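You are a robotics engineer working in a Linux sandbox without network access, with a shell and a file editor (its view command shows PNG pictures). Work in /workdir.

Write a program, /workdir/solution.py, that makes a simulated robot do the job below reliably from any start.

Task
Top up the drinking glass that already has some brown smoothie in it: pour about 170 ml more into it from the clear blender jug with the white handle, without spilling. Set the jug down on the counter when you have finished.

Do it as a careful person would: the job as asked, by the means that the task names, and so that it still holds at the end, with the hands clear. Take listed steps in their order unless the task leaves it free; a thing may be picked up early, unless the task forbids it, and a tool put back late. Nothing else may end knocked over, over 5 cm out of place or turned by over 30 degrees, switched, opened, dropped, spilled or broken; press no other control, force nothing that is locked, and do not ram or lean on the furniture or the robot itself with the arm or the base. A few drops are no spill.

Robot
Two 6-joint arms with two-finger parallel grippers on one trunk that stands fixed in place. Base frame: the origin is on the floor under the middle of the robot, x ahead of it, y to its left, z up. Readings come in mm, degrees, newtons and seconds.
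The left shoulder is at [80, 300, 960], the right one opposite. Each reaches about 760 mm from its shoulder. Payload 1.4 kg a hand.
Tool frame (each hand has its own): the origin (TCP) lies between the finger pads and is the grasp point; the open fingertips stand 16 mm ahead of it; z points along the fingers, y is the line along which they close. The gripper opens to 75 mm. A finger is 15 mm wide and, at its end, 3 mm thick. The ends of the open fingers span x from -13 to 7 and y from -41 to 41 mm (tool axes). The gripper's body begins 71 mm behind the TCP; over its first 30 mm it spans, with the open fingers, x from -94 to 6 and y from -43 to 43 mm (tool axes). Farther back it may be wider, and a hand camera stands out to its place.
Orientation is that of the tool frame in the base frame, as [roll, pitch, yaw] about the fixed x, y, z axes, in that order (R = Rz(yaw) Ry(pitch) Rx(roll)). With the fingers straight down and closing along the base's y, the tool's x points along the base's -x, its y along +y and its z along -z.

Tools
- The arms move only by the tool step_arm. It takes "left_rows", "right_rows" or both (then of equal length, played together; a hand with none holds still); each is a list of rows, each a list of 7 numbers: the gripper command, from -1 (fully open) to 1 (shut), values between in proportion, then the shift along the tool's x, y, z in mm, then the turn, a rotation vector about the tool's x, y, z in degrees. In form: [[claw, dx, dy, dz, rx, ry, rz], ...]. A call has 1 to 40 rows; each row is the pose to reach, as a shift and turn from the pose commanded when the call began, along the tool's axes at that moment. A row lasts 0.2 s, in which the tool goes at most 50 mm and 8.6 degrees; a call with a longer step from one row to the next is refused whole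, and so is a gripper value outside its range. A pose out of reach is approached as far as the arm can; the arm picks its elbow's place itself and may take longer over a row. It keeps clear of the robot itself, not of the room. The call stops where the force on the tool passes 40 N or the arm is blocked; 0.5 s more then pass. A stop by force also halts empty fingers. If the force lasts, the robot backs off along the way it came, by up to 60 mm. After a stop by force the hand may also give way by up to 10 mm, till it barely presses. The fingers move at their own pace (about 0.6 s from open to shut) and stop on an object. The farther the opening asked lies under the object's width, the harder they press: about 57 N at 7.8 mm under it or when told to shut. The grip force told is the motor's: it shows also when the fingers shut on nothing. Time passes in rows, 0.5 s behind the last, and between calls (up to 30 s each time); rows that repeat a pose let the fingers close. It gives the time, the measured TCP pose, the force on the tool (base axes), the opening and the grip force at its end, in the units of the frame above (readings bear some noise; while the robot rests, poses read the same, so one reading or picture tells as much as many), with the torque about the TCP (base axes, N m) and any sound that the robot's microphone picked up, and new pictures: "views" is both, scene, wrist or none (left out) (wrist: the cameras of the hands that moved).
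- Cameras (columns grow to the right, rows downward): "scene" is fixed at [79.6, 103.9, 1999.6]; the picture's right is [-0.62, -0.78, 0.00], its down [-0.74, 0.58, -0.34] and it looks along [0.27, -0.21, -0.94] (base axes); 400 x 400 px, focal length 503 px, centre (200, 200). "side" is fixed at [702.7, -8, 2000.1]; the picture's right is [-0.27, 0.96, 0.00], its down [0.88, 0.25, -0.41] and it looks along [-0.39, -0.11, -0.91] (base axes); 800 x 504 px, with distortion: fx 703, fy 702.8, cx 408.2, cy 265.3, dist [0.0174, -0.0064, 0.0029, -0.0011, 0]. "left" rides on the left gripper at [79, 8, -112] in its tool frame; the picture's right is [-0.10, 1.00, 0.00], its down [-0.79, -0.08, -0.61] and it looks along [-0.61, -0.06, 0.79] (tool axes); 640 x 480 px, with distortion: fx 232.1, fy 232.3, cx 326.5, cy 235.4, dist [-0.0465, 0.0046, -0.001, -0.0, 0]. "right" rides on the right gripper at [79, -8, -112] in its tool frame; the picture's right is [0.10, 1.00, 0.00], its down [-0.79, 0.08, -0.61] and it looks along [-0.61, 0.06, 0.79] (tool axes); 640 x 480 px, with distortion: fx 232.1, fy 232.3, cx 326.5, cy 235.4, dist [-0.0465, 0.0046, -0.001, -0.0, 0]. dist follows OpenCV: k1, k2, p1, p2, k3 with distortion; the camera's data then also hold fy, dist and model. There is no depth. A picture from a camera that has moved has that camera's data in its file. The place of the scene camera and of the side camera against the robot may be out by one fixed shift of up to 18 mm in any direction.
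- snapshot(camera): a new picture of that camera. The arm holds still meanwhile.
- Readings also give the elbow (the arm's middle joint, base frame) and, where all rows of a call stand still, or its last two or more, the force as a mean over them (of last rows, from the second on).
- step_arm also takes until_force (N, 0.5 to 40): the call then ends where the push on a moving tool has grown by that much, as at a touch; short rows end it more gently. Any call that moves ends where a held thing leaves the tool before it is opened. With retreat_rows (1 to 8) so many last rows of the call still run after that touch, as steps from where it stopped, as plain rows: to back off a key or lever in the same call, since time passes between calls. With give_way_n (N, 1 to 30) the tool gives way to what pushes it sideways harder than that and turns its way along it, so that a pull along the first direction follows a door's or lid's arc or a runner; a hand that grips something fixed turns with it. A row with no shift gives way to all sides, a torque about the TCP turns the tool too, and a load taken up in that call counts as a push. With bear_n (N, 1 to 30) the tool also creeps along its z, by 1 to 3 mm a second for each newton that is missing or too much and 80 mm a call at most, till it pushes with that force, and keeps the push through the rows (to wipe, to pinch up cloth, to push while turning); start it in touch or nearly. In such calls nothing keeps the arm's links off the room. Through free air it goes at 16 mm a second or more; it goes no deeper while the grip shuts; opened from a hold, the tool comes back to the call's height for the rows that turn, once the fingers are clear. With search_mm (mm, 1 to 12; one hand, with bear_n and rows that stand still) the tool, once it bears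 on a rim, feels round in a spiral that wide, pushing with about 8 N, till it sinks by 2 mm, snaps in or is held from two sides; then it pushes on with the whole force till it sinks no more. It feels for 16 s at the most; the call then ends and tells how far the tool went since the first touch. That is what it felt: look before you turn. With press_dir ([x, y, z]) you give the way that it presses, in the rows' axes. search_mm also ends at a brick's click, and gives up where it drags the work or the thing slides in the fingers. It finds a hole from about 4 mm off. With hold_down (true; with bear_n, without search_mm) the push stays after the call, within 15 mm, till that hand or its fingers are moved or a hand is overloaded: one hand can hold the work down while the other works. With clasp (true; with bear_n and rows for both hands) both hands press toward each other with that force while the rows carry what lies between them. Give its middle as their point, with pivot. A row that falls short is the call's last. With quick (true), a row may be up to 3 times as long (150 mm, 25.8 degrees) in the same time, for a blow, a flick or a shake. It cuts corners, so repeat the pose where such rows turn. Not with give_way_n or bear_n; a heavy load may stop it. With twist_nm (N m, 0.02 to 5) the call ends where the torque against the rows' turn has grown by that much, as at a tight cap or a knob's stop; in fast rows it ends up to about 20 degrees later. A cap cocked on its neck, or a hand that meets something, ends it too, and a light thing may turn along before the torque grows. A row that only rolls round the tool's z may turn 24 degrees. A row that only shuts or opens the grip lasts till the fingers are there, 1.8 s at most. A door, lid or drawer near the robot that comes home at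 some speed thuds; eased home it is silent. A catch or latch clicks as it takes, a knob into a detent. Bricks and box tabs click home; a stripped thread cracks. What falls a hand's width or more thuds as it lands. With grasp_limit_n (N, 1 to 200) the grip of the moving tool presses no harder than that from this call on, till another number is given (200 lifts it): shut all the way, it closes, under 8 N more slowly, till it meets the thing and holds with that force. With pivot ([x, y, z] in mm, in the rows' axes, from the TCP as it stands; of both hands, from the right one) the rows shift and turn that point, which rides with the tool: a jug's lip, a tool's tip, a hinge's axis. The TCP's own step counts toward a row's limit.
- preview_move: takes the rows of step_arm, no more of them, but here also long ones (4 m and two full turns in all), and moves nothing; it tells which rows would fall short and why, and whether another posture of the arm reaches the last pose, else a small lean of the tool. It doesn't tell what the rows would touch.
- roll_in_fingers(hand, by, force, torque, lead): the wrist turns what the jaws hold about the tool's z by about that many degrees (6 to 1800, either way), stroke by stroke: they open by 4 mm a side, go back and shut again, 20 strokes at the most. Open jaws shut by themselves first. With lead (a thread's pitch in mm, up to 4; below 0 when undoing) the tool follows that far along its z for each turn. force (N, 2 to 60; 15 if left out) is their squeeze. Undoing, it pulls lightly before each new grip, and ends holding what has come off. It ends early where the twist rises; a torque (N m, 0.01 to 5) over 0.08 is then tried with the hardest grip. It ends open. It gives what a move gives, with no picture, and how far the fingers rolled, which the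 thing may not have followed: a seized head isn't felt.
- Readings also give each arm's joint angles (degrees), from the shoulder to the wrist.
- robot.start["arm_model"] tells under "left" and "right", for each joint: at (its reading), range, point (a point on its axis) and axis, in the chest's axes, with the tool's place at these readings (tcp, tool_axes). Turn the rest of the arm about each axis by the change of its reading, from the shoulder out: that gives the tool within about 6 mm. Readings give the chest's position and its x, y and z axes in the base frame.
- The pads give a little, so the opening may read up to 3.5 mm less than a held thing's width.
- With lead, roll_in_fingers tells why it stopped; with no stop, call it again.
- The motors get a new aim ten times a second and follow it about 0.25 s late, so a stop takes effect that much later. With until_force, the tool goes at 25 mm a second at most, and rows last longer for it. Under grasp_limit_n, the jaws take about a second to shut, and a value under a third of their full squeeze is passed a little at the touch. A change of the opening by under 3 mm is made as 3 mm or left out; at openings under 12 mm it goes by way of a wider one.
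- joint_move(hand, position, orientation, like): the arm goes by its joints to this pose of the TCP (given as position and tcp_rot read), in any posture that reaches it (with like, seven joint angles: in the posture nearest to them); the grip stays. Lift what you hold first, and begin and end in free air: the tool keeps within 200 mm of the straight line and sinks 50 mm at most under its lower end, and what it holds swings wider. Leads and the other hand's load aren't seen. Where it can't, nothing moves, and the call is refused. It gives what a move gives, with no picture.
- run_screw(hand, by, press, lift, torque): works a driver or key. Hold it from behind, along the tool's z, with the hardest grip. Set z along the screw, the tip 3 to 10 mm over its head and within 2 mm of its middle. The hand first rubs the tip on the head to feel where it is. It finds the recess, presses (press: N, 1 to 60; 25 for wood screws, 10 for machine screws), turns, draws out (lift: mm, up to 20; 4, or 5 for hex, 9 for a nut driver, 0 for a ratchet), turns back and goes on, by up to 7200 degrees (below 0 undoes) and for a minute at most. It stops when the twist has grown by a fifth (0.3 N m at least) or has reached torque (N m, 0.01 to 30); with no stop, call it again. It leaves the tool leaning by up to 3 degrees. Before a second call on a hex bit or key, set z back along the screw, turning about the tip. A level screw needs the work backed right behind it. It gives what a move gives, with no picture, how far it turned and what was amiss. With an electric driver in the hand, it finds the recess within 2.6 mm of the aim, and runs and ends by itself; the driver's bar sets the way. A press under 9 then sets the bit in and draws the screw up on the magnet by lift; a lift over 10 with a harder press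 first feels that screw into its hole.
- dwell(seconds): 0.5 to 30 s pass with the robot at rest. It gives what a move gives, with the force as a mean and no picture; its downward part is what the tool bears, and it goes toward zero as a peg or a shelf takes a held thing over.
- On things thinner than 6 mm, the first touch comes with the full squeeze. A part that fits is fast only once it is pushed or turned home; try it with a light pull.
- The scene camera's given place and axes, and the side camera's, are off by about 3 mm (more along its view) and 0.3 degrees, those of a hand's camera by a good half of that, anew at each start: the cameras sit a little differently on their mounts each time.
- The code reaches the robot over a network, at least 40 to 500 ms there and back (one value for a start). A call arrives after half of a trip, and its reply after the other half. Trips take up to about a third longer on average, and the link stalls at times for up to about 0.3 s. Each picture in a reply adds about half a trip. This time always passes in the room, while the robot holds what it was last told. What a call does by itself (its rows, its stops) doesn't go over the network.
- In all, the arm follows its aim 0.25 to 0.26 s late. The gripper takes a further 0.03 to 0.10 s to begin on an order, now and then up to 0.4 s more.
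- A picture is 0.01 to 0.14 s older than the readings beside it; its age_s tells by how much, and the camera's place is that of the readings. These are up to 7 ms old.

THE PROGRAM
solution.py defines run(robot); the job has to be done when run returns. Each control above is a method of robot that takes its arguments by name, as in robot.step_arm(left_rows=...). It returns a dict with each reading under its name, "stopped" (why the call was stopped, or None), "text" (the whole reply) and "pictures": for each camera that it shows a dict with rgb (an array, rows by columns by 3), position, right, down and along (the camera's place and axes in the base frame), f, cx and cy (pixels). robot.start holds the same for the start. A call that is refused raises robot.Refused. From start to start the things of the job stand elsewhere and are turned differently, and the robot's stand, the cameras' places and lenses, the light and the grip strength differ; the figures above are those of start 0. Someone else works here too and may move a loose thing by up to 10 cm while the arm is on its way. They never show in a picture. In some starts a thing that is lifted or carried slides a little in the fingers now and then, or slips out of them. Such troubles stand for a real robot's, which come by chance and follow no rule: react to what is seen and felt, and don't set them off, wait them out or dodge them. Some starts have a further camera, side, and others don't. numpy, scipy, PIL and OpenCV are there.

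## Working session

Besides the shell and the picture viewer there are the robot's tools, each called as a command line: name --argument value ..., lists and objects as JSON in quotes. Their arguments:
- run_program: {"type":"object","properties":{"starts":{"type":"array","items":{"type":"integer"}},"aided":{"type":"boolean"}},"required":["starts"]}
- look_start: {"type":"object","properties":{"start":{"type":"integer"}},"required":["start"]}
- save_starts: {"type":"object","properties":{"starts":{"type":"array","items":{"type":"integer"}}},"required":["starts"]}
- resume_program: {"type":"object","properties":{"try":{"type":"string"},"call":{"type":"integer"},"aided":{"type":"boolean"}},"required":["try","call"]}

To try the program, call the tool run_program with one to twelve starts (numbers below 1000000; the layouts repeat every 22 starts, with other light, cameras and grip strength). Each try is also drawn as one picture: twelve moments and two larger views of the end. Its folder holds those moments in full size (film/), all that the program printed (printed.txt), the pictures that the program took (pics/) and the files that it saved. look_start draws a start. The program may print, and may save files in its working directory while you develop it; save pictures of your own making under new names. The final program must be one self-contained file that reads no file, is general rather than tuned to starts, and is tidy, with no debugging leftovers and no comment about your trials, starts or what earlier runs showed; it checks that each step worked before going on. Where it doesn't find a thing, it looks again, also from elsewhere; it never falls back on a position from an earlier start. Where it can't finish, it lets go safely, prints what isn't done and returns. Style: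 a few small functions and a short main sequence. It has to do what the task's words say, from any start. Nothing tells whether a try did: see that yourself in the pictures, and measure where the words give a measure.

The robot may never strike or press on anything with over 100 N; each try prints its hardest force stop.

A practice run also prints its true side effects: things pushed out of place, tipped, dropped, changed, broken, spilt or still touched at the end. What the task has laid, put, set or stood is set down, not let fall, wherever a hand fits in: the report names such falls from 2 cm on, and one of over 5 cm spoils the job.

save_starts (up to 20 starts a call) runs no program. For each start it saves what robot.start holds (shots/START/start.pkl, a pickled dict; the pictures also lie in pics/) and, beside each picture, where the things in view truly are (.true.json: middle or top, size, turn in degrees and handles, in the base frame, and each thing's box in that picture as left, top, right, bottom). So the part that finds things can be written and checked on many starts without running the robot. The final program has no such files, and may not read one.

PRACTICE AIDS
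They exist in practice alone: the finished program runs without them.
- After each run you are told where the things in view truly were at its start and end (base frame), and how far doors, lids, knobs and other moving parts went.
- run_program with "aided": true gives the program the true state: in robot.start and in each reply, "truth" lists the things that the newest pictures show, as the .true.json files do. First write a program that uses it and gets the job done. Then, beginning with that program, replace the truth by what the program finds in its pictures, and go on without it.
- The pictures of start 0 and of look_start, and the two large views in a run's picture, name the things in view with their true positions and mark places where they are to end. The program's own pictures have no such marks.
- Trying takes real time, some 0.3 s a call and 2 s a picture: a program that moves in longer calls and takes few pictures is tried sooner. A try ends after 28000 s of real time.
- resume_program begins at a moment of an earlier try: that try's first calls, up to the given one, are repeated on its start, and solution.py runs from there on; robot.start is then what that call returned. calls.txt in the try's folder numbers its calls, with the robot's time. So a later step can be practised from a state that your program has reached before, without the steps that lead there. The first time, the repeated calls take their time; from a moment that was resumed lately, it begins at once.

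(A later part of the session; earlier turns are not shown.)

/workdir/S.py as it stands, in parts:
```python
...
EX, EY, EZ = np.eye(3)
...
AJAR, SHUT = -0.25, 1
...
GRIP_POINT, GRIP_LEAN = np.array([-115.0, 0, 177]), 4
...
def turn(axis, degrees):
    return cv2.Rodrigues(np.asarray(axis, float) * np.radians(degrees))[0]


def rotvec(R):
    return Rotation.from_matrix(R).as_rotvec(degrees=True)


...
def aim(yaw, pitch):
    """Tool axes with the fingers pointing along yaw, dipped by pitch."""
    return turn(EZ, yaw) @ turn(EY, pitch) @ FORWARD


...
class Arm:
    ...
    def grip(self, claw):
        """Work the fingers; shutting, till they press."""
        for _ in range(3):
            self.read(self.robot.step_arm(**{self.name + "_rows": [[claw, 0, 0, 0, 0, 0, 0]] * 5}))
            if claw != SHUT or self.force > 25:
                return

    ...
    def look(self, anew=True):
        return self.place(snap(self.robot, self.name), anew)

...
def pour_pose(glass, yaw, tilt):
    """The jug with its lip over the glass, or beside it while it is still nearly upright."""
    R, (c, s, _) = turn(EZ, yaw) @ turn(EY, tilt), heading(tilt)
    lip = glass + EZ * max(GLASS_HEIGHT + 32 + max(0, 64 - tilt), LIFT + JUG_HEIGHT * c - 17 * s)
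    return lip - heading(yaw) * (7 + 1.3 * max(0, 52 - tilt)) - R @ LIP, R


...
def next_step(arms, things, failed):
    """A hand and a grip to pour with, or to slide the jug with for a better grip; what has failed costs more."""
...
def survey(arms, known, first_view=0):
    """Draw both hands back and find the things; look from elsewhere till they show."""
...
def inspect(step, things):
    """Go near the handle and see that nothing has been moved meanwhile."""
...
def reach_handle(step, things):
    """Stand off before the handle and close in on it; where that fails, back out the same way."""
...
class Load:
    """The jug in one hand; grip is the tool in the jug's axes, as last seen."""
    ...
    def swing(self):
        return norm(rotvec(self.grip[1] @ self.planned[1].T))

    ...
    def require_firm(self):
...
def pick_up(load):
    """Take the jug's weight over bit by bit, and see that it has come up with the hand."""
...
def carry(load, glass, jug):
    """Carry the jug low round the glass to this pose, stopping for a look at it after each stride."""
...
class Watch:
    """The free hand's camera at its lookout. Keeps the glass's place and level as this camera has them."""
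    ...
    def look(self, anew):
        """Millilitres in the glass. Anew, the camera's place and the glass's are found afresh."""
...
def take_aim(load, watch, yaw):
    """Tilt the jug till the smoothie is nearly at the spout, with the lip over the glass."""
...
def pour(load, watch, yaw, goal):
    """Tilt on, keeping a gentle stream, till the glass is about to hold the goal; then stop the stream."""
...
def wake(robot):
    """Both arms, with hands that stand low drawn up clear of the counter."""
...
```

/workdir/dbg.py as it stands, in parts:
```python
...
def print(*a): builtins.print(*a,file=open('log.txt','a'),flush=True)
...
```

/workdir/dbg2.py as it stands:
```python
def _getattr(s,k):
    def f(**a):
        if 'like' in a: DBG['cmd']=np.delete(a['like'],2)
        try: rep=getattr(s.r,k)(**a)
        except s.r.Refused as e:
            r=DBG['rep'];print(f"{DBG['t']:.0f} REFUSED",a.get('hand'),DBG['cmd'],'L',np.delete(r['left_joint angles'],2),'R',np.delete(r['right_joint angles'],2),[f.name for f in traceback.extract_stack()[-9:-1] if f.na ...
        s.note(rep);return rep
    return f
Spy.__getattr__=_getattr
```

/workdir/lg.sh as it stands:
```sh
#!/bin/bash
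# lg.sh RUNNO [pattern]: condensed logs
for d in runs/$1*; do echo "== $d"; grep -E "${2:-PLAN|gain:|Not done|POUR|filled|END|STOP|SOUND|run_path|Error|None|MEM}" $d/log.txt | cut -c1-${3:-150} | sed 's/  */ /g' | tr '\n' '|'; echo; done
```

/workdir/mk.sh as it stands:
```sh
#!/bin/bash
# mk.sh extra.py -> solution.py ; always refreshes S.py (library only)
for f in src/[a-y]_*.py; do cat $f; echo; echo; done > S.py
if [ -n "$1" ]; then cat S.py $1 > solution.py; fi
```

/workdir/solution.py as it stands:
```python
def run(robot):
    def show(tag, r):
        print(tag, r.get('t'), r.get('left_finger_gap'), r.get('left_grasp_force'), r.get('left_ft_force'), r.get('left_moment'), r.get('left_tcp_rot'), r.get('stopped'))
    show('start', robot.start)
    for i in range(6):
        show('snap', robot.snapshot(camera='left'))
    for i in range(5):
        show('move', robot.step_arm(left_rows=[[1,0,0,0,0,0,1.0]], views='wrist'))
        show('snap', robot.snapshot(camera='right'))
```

View /workdir/runs/075_start72616/film.png

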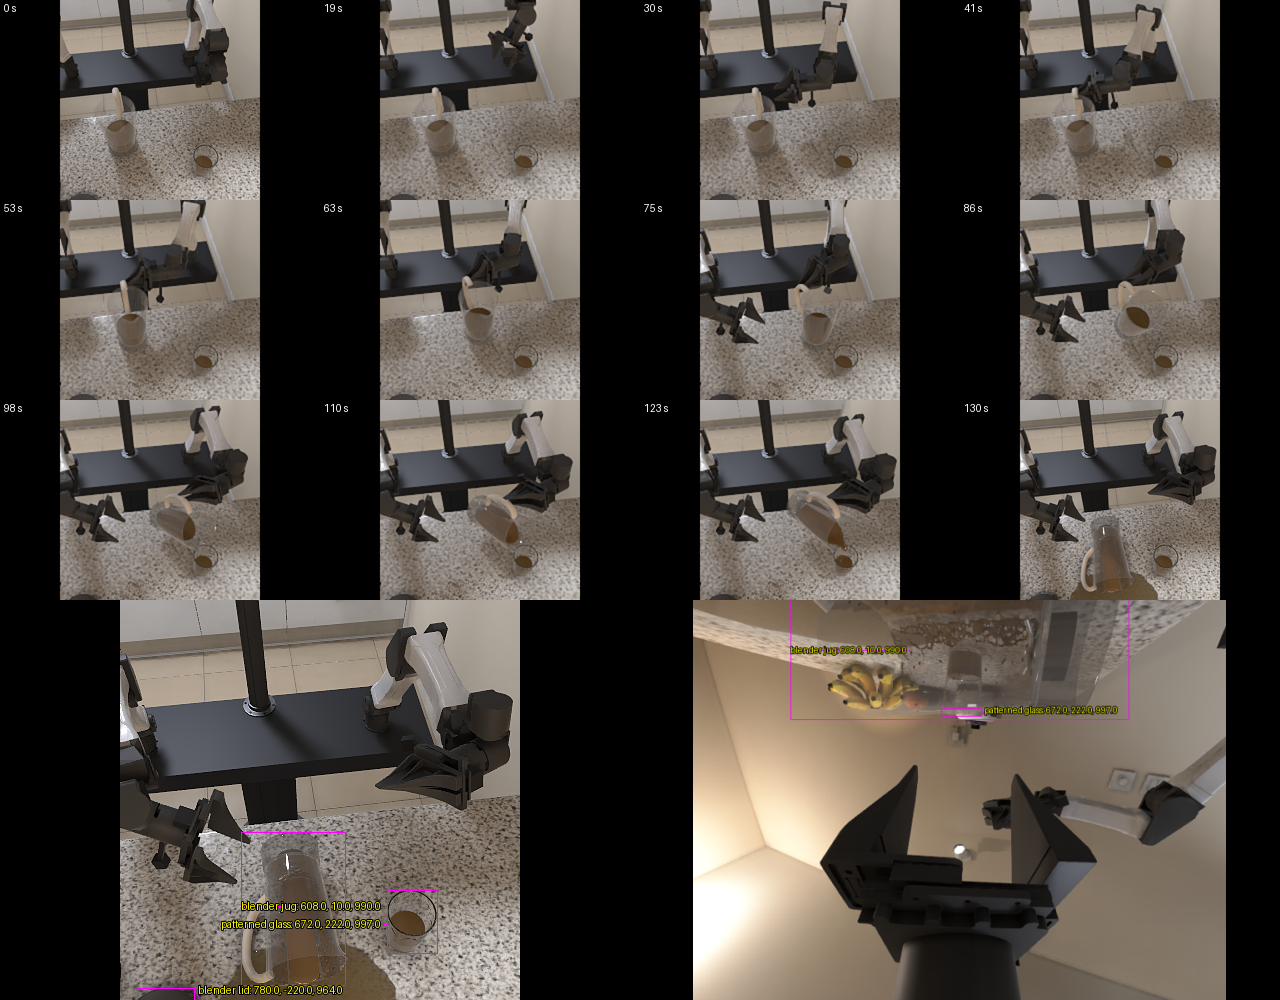

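```bash
cd /workdir && cat > /tmp/v1.py <<'E'
def grip_pose(side, pitch, skew):
    R = turn(EY, GRIP_LEAN) @ aim(-(90 - skew) * side, pitch)
    return GRIP_POINT + 16 * R[:, 2], R
E
cat /tmp/v1.py dbg.py dbg2.py > /tmp/x.py && ./mk.sh /tmp/x.py && python -c "import solution"
```

```text
(no output)
```

run_program --starts '[72616,97307,136398,414052]' --aided true

```text
start 72616: the program ran to its end; ended at 218 s after 284 calls; force stops 0; side effects: none; picture: runs/076_start72616/film.png
truly, at the start (base frame, mm): blender jug middle [511.0, -63.0, 1063.0], turned -2.0 degrees; patterned glass middle [672.0, 222.0, 997.0], turned 171.0 degrees; top left drawer middle [624.0, 495.0, 813.0], slid to 0.0 (shut 0.0, open 475.0)
truly, at the end (base frame, mm): blender jug middle [520.0, -64.0, 1063.0], turned -2.0 degrees; patterned glass middle [672.0, 222.0, 997.0], turned 171.0 degrees
truly, parts that move: top left drawer slides from 0 (shut) to 475 (open) mm: 0 at the start, 0 to 0 on the way, 0 at the end

start 97307: the program ran to its end; ended at 305 s after 394 calls; force stops 0; side effects: none; picture: runs/076_start97307/film.png
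truly, at the start (base frame, mm): blender jug middle [455.0, -89.0, 1063.0], turned -155.0 degrees; patterned glass middle [515.0, 88.0, 997.0], turned -16.0 degrees; top left drawer middle [574.0, 395.0, 813.0], slid to 0.0 (shut 0.0, open 475.0); blender speed dial middle [597.0, 550.0, 993.0], turned to 0.0 degrees (shut 0.0, open 135.0); spinach leaf middle [643.0, -463.0, 960.0], turned -101.0 degrees
truly, at the end (base frame, mm): blender jug middle [442.0, -60.0, 1063.0], turned -115.0 degrees; patterned glass middle [515.0, 88.0, 997.0], turned -16.0 degrees
truly, parts that move: top left drawer slides from 0 (shut) to 475 (open) mm: 0 at the start, 0 to 0 on the way, 0 at the end; blender speed dial turns from 0 (shut) to 135 (open) degrees: 0 at the start, 0 to 0 on the way, 0 at the end; pulse button slides from 0 (shut) to 4 (open) mm: -0 at the start, -0 to -0 on the way, -0 at the end; drive coupling turns from 0 (shut) to 360 (open) degrees: 0 at the start, 0 to 0 on the way, 0 at the end

start 136398: the program ran to its end; ended at 177 s after 302 calls; force stops 0; side effects: none; picture: runs/076_start136398/film.png
truly, at the start (base frame, mm): blender jug middle [484.0, -109.0, 1063.0], turned 4.0 degrees; patterned glass middle [556.0, 262.0, 997.0], turned -114.0 degrees; top left drawer middle [574.0, 495.0, 813.0], slid to 0.0 (shut 0.0, open 475.0); spinach leaf middle [643.0, -363.0, 960.0], turned -101.0 degrees; pulse button middle [603.0, 590.0, 986.0], slid to -0.0 (shut 0.0, open 4.0); spinach leaf middle [656.0, -486.0, 958.0], turned -124.0 degrees; dish cloth middle [465.0, -828.0, 941.0], its own corners [[350.0, -784.0, 941.0], [351.0, -785.0, 943.0], [569.0, -769.0, 943.0], [569.0, -767.0, 941.0]], 52%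 lying open
truly, at the end (base frame, mm): blender jug middle [487.0, -100.0, 1063.0], turned 5.0 degrees; patterned glass middle [556.0, 262.0, 997.0], turned -114.0 degrees; spinach leaf middle [643.0, -363.0, 960.0], turned -101.0 degrees
truly, parts that move: top left drawer slides from 0 (shut) to 475 (open) mm: 0 at the start, 0 to 0 on the way, 0 at the end; pulse button slides from 0 (shut) to 4 (open) mm: -0 at the start, -0 to -0 on the way, -0 at the end

start 414052: the program ran to its end; ended at 378 s after 369 calls; force stops 0; side effects: none; picture: runs/076_start414052/film.png
truly, at the start (base frame, mm): blender jug middle [615.0, -85.0, 1063.0], turned 15.0 degrees; patterned glass middle [547.0, 169.0, 997.0], turned 123.0 degrees; top left drawer middle [624.0, 445.0, 813.0], slid to 0.0 (shut 0.0, open 475.0); pulse button middle [653.0, 540.0, 986.0], slid to -0.0 (shut 0.0, open 4.0)
truly, at the end (base frame, mm): blender jug middle [614.0, -85.0, 1063.0], turned 15.0 degrees; patterned glass middle [547.0, 169.0, 997.0], turned 123.0 degrees
truly, parts that move: top left drawer slides from 0 (shut) to 475 (open) mm: 0 at the start, 0 to 0 on the way, 0 at the end; pulse button slides from 0 (shut) to 4 (open) mm: -0 at the start, -0 to -0 on the way, -0 at the end
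```

```bash
cd /workdir && cut -c1-190 runs/076_start72616/log.txt; ./lg.sh 076 "PLAN|Looking|Done|Not done|POUR|filled|END|STOP|SOUND|Error|None"
```

```text
6 find 3 [0.38, 0.28, 0.27] 0.43 [551.2 -67.1  -2.1] 98.6 [686.5 215.7] 40.7 true yaw -2.0 tilt 0 [511.0, -63.0, 1063.0] [672. 222. 940.]
PLAN L+ p3 s0 POUR 30 (2.94) 
22 inspect [0.39, 0.39, 0.26, 0.24, 0.24, 0.41]
40 reach [0.5, 0.49, 0.51, 0.47, 0.48, 0.48] [552.1 -62.5 940. ] true yaw -2.0 tilt 0 [511.0, -63.0, 1063.0]
47 check [0.25] gap 16.9 [-0.7  4.2  0.4] [-2.8  4.5  4.1] err [-5.6  3.6 -0. ] [-0.1  2.  -0.5] 1
50 check [0.25] gap 16.9 [-0.4  2.7  1.7] [-3.6  4.2  4.3] err [-4.8  0.6 -0.3] [-1.4  1.7 -0.1] 3
55 check [0.24] gap 16.9 [3.3 5.8 3.2] [-2.8  2.1  3.8] err [-1.4  1.7  1.3] [-0.3 -0.2 -0.1] 2
58 check [0.24] gap 16.1 [-0.7  3.2  2.2] [-1.4  2.7  4.6] err [-7.5  0.3  0.1] [-0.6  2.6  0. ] 3
62 check [0.26] gap 16.1 [-1.6  4.9  5. ] [2.1 3.1 3.4] err [-7.2 -0.1 -1.5] [-0.4  3.1 -0.2] 5
62 glass low 0.16 0.29
66 check [0.27] gap 16.1 [-1.3  6.2  6.1] [3.2 2.  3.2] err [-4.  -1.2 -0.3] [-0.   1.6 -0.3] 3
69 check [0.27] gap 16.1 [-0.3  7.3  7.9] [4.  0.5 3.5] err [-2.   4.8  1.2] [ 2.2 -0.  -0.1] 2
72 check [0.26] gap 16.1 [-0.3  6.7  9.3] [ 2.6 -1.3  4.9] err [3.2 2.3 1.3] [-0.4 -1.5  1.2] 1
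83.0 lip [0.46, 0.24] 1 41.4 ml 103 tilt 0.0 1.0 2 seen [-63.  -44.5 262. ] true [-60.2 -42.1 258.9] [-0.1  6.8  9.9] [ 3.4 -0.8  4.4]
86.6 lip [0.47, 0.25] 1 41.6 ml 104 tilt 10.5 11.2 11 seen [-54.  -29.9 257.2] true [-51.5 -29.8 257.4] [-0.3  6.2 10.3] [ 1.6 -0.3  4.5]
90.3 lip [0.47, 0.26] 1 41.5 ml 103 tilt 21.0 22.3 21 seen [-38.9 -25.5 241.8] true [-38.2 -24.9 243.1] [-1.2  4.1  6.8] [1.6 1.3 3.4]
93.8 lip [0.46, 0.25] 1 41.4 ml 103 tilt 31.5 31.8 31 seen [-27.6 -18.8 217.8] true [-27.9 -13.5 218.9] [-1.4  2.9  7.2] [1.2 1.1 2.2]
97.9 lip [0.46, 0.26] 1 41.6 ml 104 tilt 42.0 41.1 41 seen [-19.2  -4.4 196.7] true [-18.6  -2.5 195.3] [-2.3  5.6  6.9] [2.1 0.4 4.8]
102.0 lip [0.46, 0.26] 1 41.6 ml 104 tilt 52.5 52.7 52 seen [ -3.9  -2.9 158.7] true [ -2.3  -1.6 156.4] [-0.7  4.4  5. ] [2.2 0.7 4. ]
106.2 lip [0.46, 0.23, 0.22, 0.14] 1 41.5 ml 103 tilt 63.0 61.2 61 seen [ -5.2  -2.2 157. ] true [ -5.6  -1.3 152.2] [0.5 7.1 5. ] [ 2.6 -0.5  5.5]
110.4 lip [0.47, 0.24] 1 41.5 ml 103 tilt 63.0 62.4 63 seen [ -4.7  -4.2 146.3] true [ -4.7  -5.  141.1] [1.  6.  6.1] [ 2.2 -1.   4.3]
110 POUR brim 69.0 have 101 goal 273
110.4 lip [0.47, 0.24] 1 41.1 ml 102 tilt 63.0 62.4 63 seen [ -4.5  -4.7 146. ] true [ -4.7  -5.  140.2] [0.7 5.5 6.4] [ 2.2 -1.1  4. ]
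113.6 lip [0.47, 0.24] 1 40.9 ml 101 tilt 64.2 63.8 64 seen [ -4.3  -6.1 145.2] true [ -6.2  -4.  139.8] [-0.   5.6  6.2] [ 2.3 -1.   4. ]
115.6 lip [0.47, 0.23] 1 40.9 ml 101 tilt 65.4 65.2 66 seen [ -5.7  -1.9 147.3] true [ -7.2  -0.8 141.6] [1.3 5.1 5.5] [ 2.4 -1.3  4.3]
117.8 lip [0.46, 0.23] 1 40.8 ml 101 tilt 66.6 66.8 67 seen [ -7.9  -3.9 145.3] true [ -8.8  -2.7 140.2] [0.8 5.2 5.8] [ 2.2 -1.   4.5]
119.9 lip [0.46, 0.22] 1 40.8 ml 101 tilt 67.8 67.7 68 seen [ -5.8  -3.7 146.9] true [ -6.4  -3.9 141.7] [0.3 5.1 6.2] [ 2.1 -1.1  4.2]
122.0 lip [0.46, 0.2] 1 44.0 ml 112 tilt 69.0 68.6 69 seen [ -6.2  -3.  146.4] true [ -7.2  -3.  141.2] [0.3 5.4 6.8] [ 2.  -1.3  4.3]
124.2 lip [0.46, 0.2] 1 48.9 ml 128 tilt 69.9 69.4 70 seen [ -6.9  -2.  147.1] true [ -8.   -4.7 140.3] [0.5 6.  6.9] [ 2.3 -1.7  5.5]
126.2 lip [0.48, 0.19] 1 54.9 ml 149 tilt 70.6 69.9 71 seen [ -7.4  -2.8 146.6] true [ -7.5  -4.9 142. ] [-1.4  5.2  8. ] [ 2.9 -1.5  5.4]
128.3 lip [0.49, 0.18] 1 59.9 ml 168 tilt 71.2 71.0 72 seen [ -7.1  -3.5 146.2] true [ -7.2  -6.3 140.5] [-0.4  5.8  6.4] [ 2.1 -1.3  5. ]
130.3 lip [0.47, 0.18, 0.18, 0.14] 1 66.2 ml 191 tilt 71.8 71.1 72 seen [ -6.4  -2.5 147.7] true [ -6.9  -5.7 141.7] [1.9 6.  7.1] [ 1.9 -1.9  5.4]
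132.6 lip [0.46, 0.18, 0.18, 0.13] 1 72.3 ml 215 tilt 72.1 71.3 72 seen [ -6.2  -4.1 148.8] true [ -6.9  -5.7 142.7] [0.6 5.4 7.3] [ 2.1 -1.8  4.7]
135.0 lip [0.46, 0.18, 0.18, 0.15] 1 75.1 ml 226 tilt 72.2 71.6 72 seen [ -6.2  -4.3 146.3] true [ -7.8  -4.3 141.5] [0.5 5.1 7.5] [ 2.  -1.7  4.3]
137.4 lip [0.48, 0.18, 0.18, 0.13] 1 77.8 ml 236 tilt 72.6 71.8 72 seen [ -5.3  -4.2 147.1] true [ -6.8  -4.3 142.5] [1.1 5.8 7.3] [ 2.  -1.7  4.5]
152 check [0.2] gap 16.1 [0.4 5.1 5. ] [ 1.6 -0.7  4.5] err [ 2.8 -1.7  5.4] [-1.   0.3  0.2] 68
155 check [0.22] gap 16.1 [-0.3  3.2  5. ] [ 1.3 -0.5  3.1] err [ 1.3 -3.5  5.7] [-0.9  0.7 -1.2] 59
158 check [0.23] gap 16.1 [-1.   3.6  4.4] [1.1 0.5 3.8] err [-2.7 -2.8  5.8] [-0.2  1.5 -0.5] 48
162 check [0.25] gap 16.1 [-0.8  4.7  5.2] [1.3 0.3 3.4] err [-1.1 -3.3  4. ] [-0.1  1.  -0.8] 38
165 check [0.25] gap 16.1 [-1.3  5.1  6.1] [1.7 0.4 3.7] err [-1.5 -4.1  2.9] [-0.8  0.8 -0.3] 29
169 check [0.25] gap 16.1 [-1.6  3.8  7.2] [0.8 0.2 3.9] err [ 0.3 -7.   0.8] [-2.7  0.7  0.3] 19
172 check [0.24] gap 16.1 [-0.2  3.4  7.7] [ 1.1 -0.6  2.8] err [ 2.3 -4.9  0.9] [-1.6 -0.5 -0.8] 10
178 filled 88.2 ml 279
179 check [0.21, 0.2, 0.21] gap 16.1 [-3.8  8.5 15.3] [5.5 0.2 3.2] err [-2.   5.4 -7. ] [ 3.   0.2 -0.6] 2
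182 check [0.21] gap 16.1 [-4.9  8.  10.2] [3.6 4.  3.5] err [-8.9 -0.9 -9.8] [ 1.5  4.  -0.1] 3
186 check [0.23] gap 16.1 [-5.2  7.   7.4] [4.5 5.  2.1] err [-11.4  -0.9 -10.5] [ 1.9  5.  -1.5] 4
189 check [0.25] gap 16.1 [-4.   6.   7.9] [5.2 6.  0.9] err [-14.4  -0.9 -11.3] [0.3 6.2 0.4] 5
192 check [0.26] gap 16.1 [-4.1  5.6  7.2] [5.7 6.5 0.2] err [-15.5   3.1 -11.3] [ 1.1  6.6 -0.2] 6
196 check [0.25] gap 16.1 [-4.   4.5  8.5] [ 5.3  7.2 -0.3] err [-15.6   2.4 -12.3] [ 0.4  6.8 -1.1] 6
199 check [0.24] gap 16.1 [-3.7  5.4  7.6] [ 6.1  6.7 -1. ] err [-15.    3.5 -11.8] [ 0.8  6.5 -1.4] 8
207 check [0.23] gap 16.1 [-2.3  5.7  8.9] [ 5.8  4.3 -1.1] err [-12.1   2.2 -10.3] [ 0.8  4.7 -1.7] 5
217 find 3 [0.37, 0.28, 0.26] 0.49 [560.9 -67.4  -2.2] 77.0 [686.6 217.8] 88.9 true yaw -2.0 tilt 0 [520.0, -64.0, 1063.0] [672. 222. 940.]
Done: about 182 ml poured into the glass, and the jug stands on the counter.
END 216.6 glass +182 jug -179
MEM 254
== runs/076_start136398
PLAN L+ p3 s0 POUR 40 (2.87) |93 POUR brim 70.0 have 106 goal 275|142 filled 86.1 ml 271|Done: about 172 ml poured into the glass, and the jug stands on the counter.|END 175.8 glass +172 jug -166|
== runs/076_start414052
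PLAN L+ p3 s0 POUR 50 (3.38) |Looking again: the jug has slid in the fingers|PLAN L+ p-4 s0 POUR 50 (3.77) |241 POUR brim 68.0 have 100 goal 275|324 filled 87.1 ml 275|Done: about 177 ml poured into the glass, and the jug stands on the counter.|END 375.7 glass +177 jug -170|
== runs/076_start72616
PLAN L+ p3 s0 POUR 30 (2.94) |110 POUR brim 69.0 have 101 goal 273|178 filled 88.2 ml 279|Done: about 182 ml poured into the glass, and the jug stands on the counter.|END 216.6 glass +182 jug -179|
== runs/076_start97307
PLAN L- p25 s-10 turn -119 (5.99) [0. 0.]|PLAN L- p3 s0 POUR -60 (3.70) |Looking again: the jug has slid in the fingers|PLAN L- p-4 s0 POUR -50 (3.85) |206 POUR brim 68.0 have 101 goal 273|260 filled 87.9 ml 278|Done: about 167 ml poured into the glass, and the jug stands on the counter.|END 303.2 glass +167 jug -170|
```

```bash
cd /workdir && for s in 72616 97307 136398 414052; do echo == $s; grep inhand runs/076_start$s/moves.txt | sed 's/goal.*w /w /' | cut -c1-130 | awk 'NR%2==1' | head -70; done
```

```text
== 72616
42.8 l w 2.8 gap 16.9 56.0 inhand [14.2  1.7  1.9] [-2.2  1.5  4.3] foot 0 tilt 0
44.7 l w 8.3 gap 16.9 57.2 inhand [14.9  1.6  3.7] [-3.2  2.1  4.9] foot 0 tilt 1
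49.2 l w 9.5 gap 16.9 57.3 inhand [15.1  2.3  4.3] [-2.   2.8  4.2] foot 16 tilt 3
53.6 l w 9.5 gap 16.9 56.7 inhand [15.5  1.7  4.1] [-2.2  2.5  4.1] foot 11 tilt 2
60.5 l w 9.5 gap 16.1 57.2 inhand [14.6 -1.4 10.1] [2.8 0.3 3.5] foot 15 tilt 5
67.8 l w 9.5 gap 16.1 56.6 inhand [ 9.9 -6.3  8.2] [1.7 0.5 3.7] foot 19 tilt 2
81.3 l w 9.5 gap 16.1 57.0 inhand [ 9.2 -5.8  9.1] [2.6 0.7 3.8] foot 15 tilt 2
88.5 l w 9.5 gap 16.1 57.1 inhand [ 8.6 -6.3 13. ] [2.7 0.3 3.7] foot 24 tilt 21
95.6 l w 9.5 gap 16.1 57.3 inhand [ 3.7 -7.5 14.9] [ 1.5 -0.   4.5] foot 24 tilt 41
103.9 l w 9.5 gap 16.1 56.9 inhand [ 2.4 -7.2 18.4] [ 1.8 -0.8  4.3] foot 55 tilt 61
113.6 l w 9.5 gap 16.1 56.4 inhand [ 1.4 -6.3 19.1] [ 2.3 -0.7  4.3] foot 55 tilt 64
117.8 l w 9.5 gap 16.1 57.1 inhand [ 1.5 -7.4 18.6] [ 1.8 -0.9  4. ] foot 67 tilt 67
122.0 l w 9.5 gap 16.1 57.1 inhand [ 1.1 -6.7 19.1] [ 2.2 -0.7  4. ] foot 77 tilt 69
126.2 l w 9.2 gap 16.1 57.4 inhand [ 0.2 -6.8 19. ] [ 2.2 -0.7  4.1] foot 85 tilt 71
130.3 l w 8.8 gap 16.1 56.7 inhand [ 1.2 -6.9 19.8] [ 2.8 -0.9  4.1] foot 89 tilt 72
135.0 l w 8.3 gap 16.1 56.6 inhand [ 1.1 -6.4 20.1] [ 2.3 -1.2  4.2] foot 90 tilt 72
139.8 l w 8.1 gap 16.1 57.2 inhand [-0.1 -6.4 19.7] [ 2.  -1.   4.3] foot 90 tilt 73
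142.5 l w 7.9 gap 16.1 56.4 inhand [-1.  -7.  19.8] [ 2.  -0.7  4.2] foot 94 tilt 73
145.0 l w 7.8 gap 16.1 57.1 inhand [ 1.1 -6.7 19.2] [ 2.5 -0.9  4.2] foot 97 tilt 74
147.7 l w 7.7 gap 16.1 57.0 inhand [ 1.2 -6.8 20.4] [ 2.5 -1.   4. ] foot 98 tilt 74
150.1 l w 7.7 gap 16.1 57.0 inhand [-1.1 -8.3 17.4] [ 1.6 -0.4  4.3] foot 78 tilt 69
157.2 l w 7.7 gap 16.1 56.9 inhand [ 3.3 -8.7 15.8] [ 1.4 -1.   4.3] foot 24 tilt 48
164.0 l w 7.7 gap 16.1 57.2 inhand [ 5.1 -7.3 13.5] [ 2.7 -0.2  4.1] foot 22 tilt 29
170.7 l w 7.7 gap 16.1 57.0 inhand [ 7.1 -8.2 10.7] [ 2.2 -0.4  3.8] foot 21 tilt 9
181.3 l w 7.7 gap 16.1 56.6 inhand [10.5 -5.2  7.5] [ 2.2 -0.1  3.6] foot 26 tilt 3
187.9 l w 7.7 gap 16.1 57.4 inhand [14.5 -2.5  8.5] [ 4.8 -0.1  0.1] foot 22 tilt 5
194.6 l w 7.7 gap 16.1 57.4 inhand [16.5  1.2  8. ] [4.8 0.2 0.4] foot 25 tilt 6
201.3 l w 7.7 gap 16.1 57.0 inhand [16.8  3.9  9.5] [ 6.1  0.2 -0.1] foot 14 tilt 6
203.2 l w 6.1 gap 16.1 56.7 inhand [16.   2.4  8.3] [5.  0.2 0.3] foot 1 tilt 5
205.1 l w 2.3 gap 16.1 56.9 inhand [15.1  1.8  7.8] [ 4.9 -0.1  0.3] foot 1 tilt 5
== 97307
35.2 l w 3.0 gap 16.5 50.4 inhand [  6.6 -33.3  16.4] [  0.4  -1.2 -12.7] foot 0 tilt 0
37.3 l w 3.0 gap 16.5 49.9 inhand [  3.8 -33.7  16.3] [ -0.6  -0.3 -14.4] foot 0 tilt 0
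39.1 l w 3.0 gap 16.5 50.6 inhand [  2.7 -32.3  15.8] [ -0.7   0.5 -15.1] foot 0 tilt 0
40.9 l w 0.0 gap 16.5 50.0 inhand [  2.4 -32.3  14.6] [ -0.8   0.4 -15.2] foot 0 tilt 0
80.1 l w 5.9 gap 18.4 50.0 inhand [-6.8 -4.8  7.7] [-2.8 -6.2  6. ] foot 0 tilt 3
81.9 l w 9.9 gap 18.1 49.9 inhand [-3.8 -3.8  9.5] [-11.6   1.3  12.1] foot 0 tilt 11
94.2 l w 1.5 gap 16.2 50.0 inhand [-2.4 -1.2  6.1] [-17.8   2.4  22.8] foot 0 tilt 0
138.4 l w 5.9 gap 17.0 50.0 inhand [-8.5 -3.8  2.4] [-0.7 -1.   1.1] foot 0 tilt 0
140.2 l w 9.8 gap 17.3 50.3 inhand [-9.  -4.2  6.3] [-2.5  0.   1.1] foot 5 tilt 3
145.7 l w 9.8 gap 17.3 50.1 inhand [-9.2 -3.7  4.2] [-2.2  0.   0.7] foot 18 tilt 0
150.1 l w 9.8 gap 17.0 49.9 inhand [-7.9 -1.6  3.4] [-3.9  1.  -1.1] foot 18 tilt 0
155.9 l w 9.8 gap 17.0 50.3 inhand [-6.8  0.5  0.6] [-3.3  0.6 -0.7] foot 20 tilt 1
161.7 l w 9.8 gap 17.0 49.8 inhand [-7.2  1.7 -0.1] [-4.4  0.7 -2.3] foot 15 tilt 1
167.6 l w 9.8 gap 17.0 49.9 inhand [-7.1  3.7  0.1] [-4.8  0.4 -3.1] foot 21 tilt 0
178.3 l w 9.8 gap 17.0 50.2 inhand [-4.9  2.3  0.6] [-6.2  0.  -2.4] foot 20 tilt 11
188.3 l w 9.8 gap 16.7 50.3 inhand [-5.3  3.  -1.6] [-4.9 -0.2 -2.7] foot 23 tilt 31
194.8 l w 9.8 gap 16.2 50.2 inhand [-4.3  3.8 -1.6] [-7.3 -2.4 -1.1] foot 25 tilt 51
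204.0 l w 9.8 gap 15.1 50.2 inhand [-1.4  6.9 -3.5] [-12.2  -0.2   1.6] foot 59 tilt 63
210.5 l w 9.8 gap 15.1 50.1 inhand [-1.   5.4 -0.4] [-13.9  -0.6   1.8] foot 62 tilt 65
213.9 l w 9.8 gap 15.1 50.1 inhand [-0.8  5.4 -1.2] [-13.   -0.2   1.8] foot 75 tilt 68
217.5 l w 9.6 gap 15.1 50.1 inhand [-0.7  5.4 -0.5] [-13.3  -0.6   1.7] foot 81 tilt 69
220.8 l w 9.2 gap 15.1 49.9 inhand [-1.2  5.5 -1.2] [-13.3  -0.3   1.6] foot 87 tilt 71
224.1 l w 8.8 gap 15.1 49.9 inhand [ 0.1  5.8 -1. ] [-13.1  -0.7   1.8] foot 90 tilt 71
227.4 l w 8.5 gap 15.1 50.3 inhand [-1.3  5.2 -1.1] [-13.2  -0.6   1.8] foot 90 tilt 71
230.1 l w 8.3 gap 15.1 49.8 inhand [-0.7  5.3 -1.8] [-12.8  -0.3   1.5] foot 93 tilt 72
232.3 l w 8.2 gap 15.1 49.7 inhand [-0.6  5.8 -1.2] [-12.5  -0.7   1.8] foot 93 tilt 72
234.6 l w 8.1 gap 15.1 50.4 inhand [-0.9  6.4 -1.9] [-12.1  -0.8   1.6] foot 94 tilt 72
236.8 l w 8.0 gap 15.1 49.8 inhand [-2.   7.5 -2.1] [-12.8  -0.1   2.6] foot 76 tilt 67
240.9 l w 8.0 gap 15.1 49.7 inhand [-1.6  9.5 -2.3] [-13.8   0.6   5. ] foot 37 tilt 56
246.6 l w 8.0 gap 14.9 49.7 inhand [-1.8  9.2 -0.2] [-17.2   1.5   7.6] foot 24 tilt 36
252.2 l w 8.0 gap 14.9 50.1 inhand [-3.1  8.1  0.4] [-17.1   1.9   7.4] foot 20 tilt 20
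257.9 l w 8.0 gap 14.9 50.3 inhand [-3.   7.7  2.4] [-17.    1.9   7.3] foot 13 tilt 2
265.7 l w 8.0 gap 15.1 50.2 inhand [-3.7  6.2  3. ] [-17.4   2.2   7.3] foot 21 tilt 0
274.0 l w 8.0 gap 15.1 50.5 inhand [-4.5  5.4  3.7] [-17.5   2.2   7.3] foot 20 tilt 1
280.0 l w 8.0 gap 15.1 49.9 inhand [-7.5  4.5  5.1] [-17.8   1.9   6.5] foot 19 tilt 1
285.8 l w 8.0 gap 15.1 50.7 inhand [-7.4  4.4  4. ] [-18.2   2.4   8.3] foot 17 tilt 3
291.4 l w 1.2 gap 15.1 50.0 inhand [-3.8  3.5  2.5] [-18.8   1.9   8.4] foot 0 tilt 1
== 136398
38.4 l w 2.7 gap 17.2 50.1 inhand [-5.3 -2.2  5.4] [-3.  -3.1  0.4] foot 0 tilt 1
40.0 l w 8.0 gap 17.2 50.3 inhand [-3.2 -3.   7.3] [-0.9 -0.6  0.9] foot 0 tilt 1
43.3 l w 9.1 gap 17.2 49.9 inhand [-4.  -2.4  9.7] [-0.1 -0.5  0.5] foot 21 tilt 1
46.6 l w 9.1 gap 16.0 50.1 inhand [-3.3 -2.5  9. ] [ 3.9 -0.3 -3.2] foot 17 tilt 5
52.0 l w 9.1 gap 15.6 49.9 inhand [-4.8 -2.3  7. ] [ 6.1 -0.8  0.5] foot 21 tilt 1
57.5 l w 9.1 gap 15.6 49.8 inhand [-6.6 -2.5  6.7] [ 6.7 -0.7  1.1] foot 20 tilt 1
63.0 l w 9.1 gap 15.6 49.8 inhand [-9.2 -1.9  4. ] [ 6.3 -0.3  1.6] foot 14 tilt 2
73.5 l w 9.1 gap 15.6 50.3 inhand [-8.7 -1.9  4.9] [ 7.8 -0.7  0.9] foot 21 tilt 10
78.8 l w 9.1 gap 15.2 49.9 inhand [-10.   -1.5   0.6] [ 7.  -0.4  1.3] foot 18 tilt 32
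84.8 l w 9.1 gap 15.2 49.6 inhand [-9.3 -1.8 -2.5] [ 5.8 -0.8  1.8] foot 25 tilt 51
91.0 l w 9.1 gap 15.2 50.2 inhand [-6.  -2.2 -5.5] [ 6.9 -1.   1.4] foot 54 tilt 63
96.0 l w 9.1 gap 15.2 50.3 inhand [-6.  -3.5 -5.7] [ 5.4 -1.1  1.5] foot 64 tilt 66
98.6 l w 9.1 gap 15.2 50.4 inhand [-5.1 -3.2 -5.6] [ 6.3 -1.1  1.4] foot 73 tilt 68
101.2 l w 9.1 gap 15.2 50.0 inhand [-5.5 -3.5 -6.1] [ 5.8 -1.1  1.3] foot 83 tilt 71
103.8 l w 8.9 gap 15.2 50.4 inhand [-5.2 -3.1 -6.2] [ 5.9 -1.3  1.4] foot 89 tilt 72
106.4 l w 8.6 gap 15.2 49.8 inhand [-4.8 -3.  -6.1] [ 6.3 -1.3  1.4] foot 92 tilt 73
109.2 l w 8.2 gap 15.2 50.4 inhand [-4.7 -3.1 -6. ] [ 6.2 -1.6  1.4] foot 95 tilt 73
111.8 l w 8.0 gap 15.2 50.0 inhand [-5.2 -3.1 -5.5] [ 6.6 -1.6  1.5] foot 98 tilt 74
113.8 l w 7.8 gap 15.2 49.6 inhand [-4.9 -3.1 -6. ] [ 6.  -1.6  1.5] foot 98 tilt 74
115.7 l w 7.6 gap 15.2 49.5 inhand [-4.9 -3.8 -7. ] [ 5.4 -1.1  1.5] foot 99 tilt 75
117.7 l w 7.5 gap 15.2 50.2 inhand [-5.1 -3.  -6.1] [ 6.1 -1.3  1.3] foot 99 tilt 75
119.6 l w 7.5 gap 15.2 49.7 inhand [-4.9 -3.  -5.7] [ 6.6 -1.5  1.4] foot 101 tilt 75
121.6 l w 7.4 gap 15.2 50.1 inhand [-5.8 -4.4 -8.2] [ 6.3 -1.1  1.5] foot 81 tilt 71
125.0 l w 7.4 gap 15.2 50.1 inhand [-8.4 -3.7 -5.8] [ 6.6 -1.4  1.3] foot 47 tilt 60
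129.9 l w 7.4 gap 15.2 49.8 inhand [-10.2  -3.4  -3.1] [ 5.7 -1.3  1.5] foot 20 tilt 39
135.1 l w 7.4 gap 15.2 50.3 inhand [-9.8 -3.2  0.2] [ 6.8 -0.9  1.2] foot 23 tilt 19
140.1 l w 7.4 gap 15.2 49.8 inhand [-10.5  -2.8   3.3] [ 6.9 -1.2  1.1] foot 16 tilt 1
147.6 l w 7.4 gap 15.2 50.0 inhand [-6.8 -3.7  3.9] [ 6.7 -1.3  0.8] foot 24 tilt 3
152.4 l w 7.4 gap 15.2 50.0 inhand [-5.9 -5.5  6.1] [ 9.5 -0.6 -1.1] foot 25 tilt 4
157.4 l w 7.4 gap 15.2 49.3 inhand [-2.3 -4.9  7. ] [ 9.6 -0.5 -1.4] foot 25 tilt 5
162.3 l w 7.4 gap 15.2 49.9 inhand [-1.8 -4.6  6.2] [ 9.5 -0.5 -1.6] foot 18 tilt 2
164.0 l w 5.9 gap 15.2 50.4 inhand [-3.8 -4.9  6.6] [10.6 -0.3 -1.3] foot 0 tilt 2
165.6 l w 2.2 gap 15.2 50.0 inhand [-3.1 -4.3  6.7] [10.5 -0.9 -1.3] foot 0 tilt 2
== 414052
45.2 l w 3.0 gap 18.6 53.8 inhand [10.6 -8.8  6. ] [ 5.5 -4.7 -7.2] foot 0 tilt 3
47.4 l w 8.7 gap 18.6 53.4 inhand [12.4 -8.3  8.4] [ 6.8 -4.4 -7.4] foot 1 tilt 4
53.3 l w 9.9 gap 19.2 54.1 inhand [ 12.3 -13.7  15.3] [17.3 -0.2 -5.3] foot 7 tilt 6
59.0 l w 9.9 gap 19.2 54.0 inhand [ 14.9 -15.5  15.6] [20.4  0.4 -4.7] foot 9 tilt 4
71.3 l w 9.9 gap 15.2 53.2 inhand [ 14.2 -16.2  12.5] [31.2  3.9 -9.4] foot 10 tilt 4
80.6 l w 9.9 gap 15.2 53.4 inhand [ 13.  -14.6  12.9] [32.4  4.2 -9.5] foot 25 tilt 1
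86.2 l w 9.9 gap 15.2 53.5 inhand [ 13.6 -15.8  13.5] [31.3  4.4 -9.7] foot 1 tilt 1
146.6 l w 3.0 gap 18.4 53.6 inhand [10.2 -8.2  4.6] [ 3.  -2.2 -5.3] foot 0 tilt 1
148.8 l w 8.7 gap 18.4 54.6 inhand [10.1 -8.3  8. ] [ 3.6 -1.3 -5.1] foot -0 tilt 1
154.3 l w 9.9 gap 18.4 53.8 inhand [12.  -8.1  9.3] [ 6.8 -0.1 -4.4] foot 22 tilt 1
160.1 l w 9.9 gap 18.6 54.0 inhand [12.8 -9.4 10.8] [ 8.2 -0.1 -3.5] foot 5 tilt 1
169.0 l w 9.9 gap 18.4 53.8 inhand [ 10.3 -12.6   9.6] [ 9.5 -1.1 -3.7] foot 13 tilt 1
178.1 l w 9.9 gap 18.4 53.6 inhand [  8.  -14.3   7.6] [ 8.7 -1.5 -2.8] foot 17 tilt 1
196.7 l w 9.9 gap 18.4 54.1 inhand [  9.6 -14.8   6.7] [ 9.7 -1.1 -3.3] foot 17 tilt 1
205.9 l w 9.9 gap 18.4 54.3 inhand [  7.9 -14.9  10.4] [ 9.3 -1.7 -3.2] foot 20 tilt 19
215.2 l w 9.9 gap 17.2 53.5 inhand [  3.2 -13.9  11.9] [ 9.7 -5.6 -4.9] foot 17 tilt 37
226.2 l w 9.9 gap 17.2 53.8 inhand [ -0.8 -14.9  11.3] [ 8.3 -5.5 -4.2] foot 45 tilt 62
237.6 l w 9.9 gap 17.2 54.2 inhand [ -0.7 -13.5  13.3] [ 9.3 -5.8 -3.9] foot 46 tilt 62
248.8 l w 9.9 gap 17.0 53.8 inhand [ -1.1 -14.9  11.6] [ 8.3 -5.6 -3.9] foot 57 tilt 64
254.9 l w 9.9 gap 17.0 54.2 inhand [ -2.2 -13.8  12.4] [ 8.7 -5.9 -3.8] foot 66 tilt 66
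261.2 l w 9.8 gap 17.0 53.9 inhand [ -1.1 -13.8  12. ] [ 9.1 -5.7 -4.1] foot 77 tilt 69
267.2 l w 9.3 gap 17.0 54.8 inhand [ -2.7 -14.4  11.4] [ 8.4 -5.9 -4. ] foot 83 tilt 70
273.3 l w 8.8 gap 17.0 53.6 inhand [ -2.2 -14.2  11.5] [ 8.5 -5.7 -4. ] foot 84 tilt 71
278.3 l w 8.4 gap 17.0 54.1 inhand [ -2.9 -13.5  10.5] [ 9.2 -5.5 -3.9] foot 85 tilt 72
281.9 l w 8.2 gap 17.0 53.8 inhand [ -1.8 -13.7  12.8] [ 9.1 -6.1 -4.2] foot 86 tilt 72
285.5 l w 8.1 gap 17.0 54.0 inhand [ -2.  -13.9  10.3] [ 9.4 -5.7 -4. ] foot 70 tilt 68
291.7 l w 8.1 gap 17.0 54.6 inhand [ -1.  -14.7  10.2] [ 8.7 -5.5 -4.1] foot 32 tilt 58
300.6 l w 8.1 gap 16.8 54.3 inhand [  1.8 -14.5  10.7] [ 8.8 -5.9 -4.5] foot 16 tilt 39
309.6 l w 8.1 gap 16.8 53.8 inhand [  3.9 -14.5   8.7] [ 9.8 -5.9 -5.3] foot 21 tilt 17
318.6 l w 8.1 gap 17.2 54.5 inhand [  4.9 -17.4   8. ] [13.5 -1.8 -4.3] foot 10 tilt 6
333.1 l w 8.1 gap 17.2 53.5 inhand [ 10.9 -16.4   7.6] [14.7 -0.5 -4.4] foot 19 tilt 1
341.9 l w 8.1 gap 17.2 54.3 inhand [ 12.4 -13.3  10.4] [16.1 -0.1 -5.2] foot 16 tilt 2
350.7 l w 8.1 gap 15.0 54.0 inhand [  9.  -11.3   7.2] [16.2  1.5 -5.1] foot 12 tilt 1
356.4 l w 8.1 gap 15.0 54.5 inhand [ 11.4 -10.5   5.6] [16.   1.1 -5.3] foot 1 tilt 2
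358.6 l w 4.4 gap 14.8 54.3 inhand [ 10.8 -11.6   3.7] [15.9  0.8 -5.1] foot 1 tilt 2
360.9 l w 0.0 gap 14.8 54.6 inhand [  9.6 -12.1   1.5] [15.6  0.5 -5. ] foot 1 tilt 2
```

```bash
cd /workdir && rm -rf /tmp/slots && mkdir -p /tmp/slots && chmod 777 /tmp/slots && cat > /tmp/v1.py <<'E'
import os
DEPTH=[5]
def pick_depth():
    for d in (4,6,8,10,12,14):
        try:
            os.mkdir(f'/tmp/slots/{d}');return d
        except FileExistsError: pass
        except OSError: break
    return [4,6,8,10,12,14][os.urandom(1)[0]%6]
def grip_pose(side, pitch, skew):
    R = turn(EY, GRIP_LEAN) @ aim(-(90 - skew) * side, pitch)
    return GRIP_POINT + DEPTH[0] * R[:, 2], R
def _fg(load, step, things, wanted):
    watch = Watch(load, step.lookout, things)
    goal = watch.look(False) + wanted
    try:
        take_aim(load, watch, step.yaw)
        pour(load, watch, step.yaw, goal)
    except Retry as e: print('RETRY',e)
    print('DEPTH',DEPTH,'gap',load.arm.gap,'t',load.arm.time,'swing',load.swing(),'grip',(load.grip[0]-load.planned[0]).round(1))
    raise SystemExit
fill_glass=_fg
def serve(load, step, things, wanted):
    pick_up(load)
    for _ in carry(load, things.glass, pour_pose(things.glass, step.yaw, 0)):
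        print('carry',load.arm.time,load.arm.gap,rotvec(load.planned[1]@load.grip[1].T).round(1))
        load.require_firm()
    fill_glass(load, step, things, wanted)
_hl=hold_lip
def hold_lip(load,watch):
    print('pour',load.arm.time,load.arm.gap,end=' | ');_hl(load,watch)
def run(robot):
    DEPTH[0]=pick_depth();print('depth',DEPTH)
    arms=wake(robot);things=survey(arms,None)
    step=next_step(arms,things,[]);inspect(step,things);reach_handle(step,things)
    load=Load(step,things);step.arm.grip(SHUT)
    try: serve(load,step,things,170)
    except Retry as e: print('RETRY',e,load.arm.time,load.arm.gap)
    except SystemExit: pass
E
./mk.sh /tmp/v1.py && python -c "import solution"
```

```text
(no output)
```

run_program --starts '[72616,72616,72616,72616,72616,72616]' --aided true

```text
start 72616: the program ran to its end; ended at 46 s after 32 calls; force stops 0; side effects: jug is still touched; picture: runs/077_start72616/film.png
truly, at the start (base frame, mm): blender jug middle [511.0, -63.0, 1063.0], turned -2.0 degrees; patterned glass middle [672.0, 222.0, 997.0], turned 171.0 degrees; top left drawer middle [624.0, 495.0, 813.0], slid to 0.0 (shut 0.0, open 475.0)
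truly, at the end (base frame, mm): blender jug middle [505.0, -66.0, 1077.0], turned -2.0 degrees; patterned glass middle [672.0, 222.0, 997.0], turned 171.0 degrees; blender lid middle [780.0, -220.0, 964.0], turned -90.0 degrees
truly, parts that move: top left drawer slides from 0 (shut) to 475 (open) mm: 0 at the start, 0 to 0 on the way, 0 at the end
depth [4]
RETRY the handle does not sit firmly in the fingers 45.8 23.4
```

run_program --starts '[72616]' --aided true

```text
start 72616: the program ran to its end; ended at 150 s after 196 calls; force stops 0; side effects: jug tipped; jug is still touched; picture: runs/078_start72616/film.png
truly, at the start (base frame, mm): blender jug middle [511.0, -63.0, 1063.0], turned -2.0 degrees; patterned glass middle [672.0, 222.0, 997.0], turned 171.0 degrees; top left drawer middle [624.0, 495.0, 813.0], slid to 0.0 (shut 0.0, open 475.0)
truly, at the end (base frame, mm): blender jug middle [534.0, 151.0, 1137.0], turned 26.0 degrees; patterned glass middle [672.0, 222.0, 997.0], turned 171.0 degrees; blender lid middle [780.0, -220.0, 964.0], turned -90.0 degrees; spinach leaf middle [768.0, -324.0, 959.0], turned 21.0 degrees; spinach leaf middle [693.0, -363.0, 960.0], turned -101.0 degrees; spinach leaf middle [767.0, -391.0, 959.0], turned 38.0 degrees; wooden board middle [735.0, -422.0, 948.0], turned -90.0 degrees
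truly, parts that move: top left drawer slides from 0 (shut) to 475 (open) mm: 0 at the start, 0 to 0 on the way, 0 at the end
depth [6]
carry 53.7 17.7 [-1.3  5.4  2.2]
carry 57.1 17.7 [-0.2  5.4  2.3]
carry 60.5 17.7 [-1.2  6.5  1.5]
carry 63.7 17.7 [-1.6  3.9  0.9]
carry 67.0 17.7 [-0.9  3.3  1.9]
carry 70.5 17.7 [-1.8  1.7  2.4]
pour 108.8 17.4 | pour 111.8 17.4 | pour 113.8 17.4 | pour 115.9 17.4 | pour 118.0 17.4 | pour 120.1 17.4 | pour 122.3 17.4 | pour 124.4 17.4 | pour 126.5 17.4 | pour 128.6 17.4 | pour 130.6 17.4 | pour 132.8 17.4 | pour 134.8 17.4 | pour 137.0 17.4 | pour 140.3 17.4 | DEPTH [6] gap 17.4 t 150.0 swing 5.52430228973767 grip [ 0.1 11.1 -2.8]
```

```bash
ls /tmp/slots
```

```text
4
6
```

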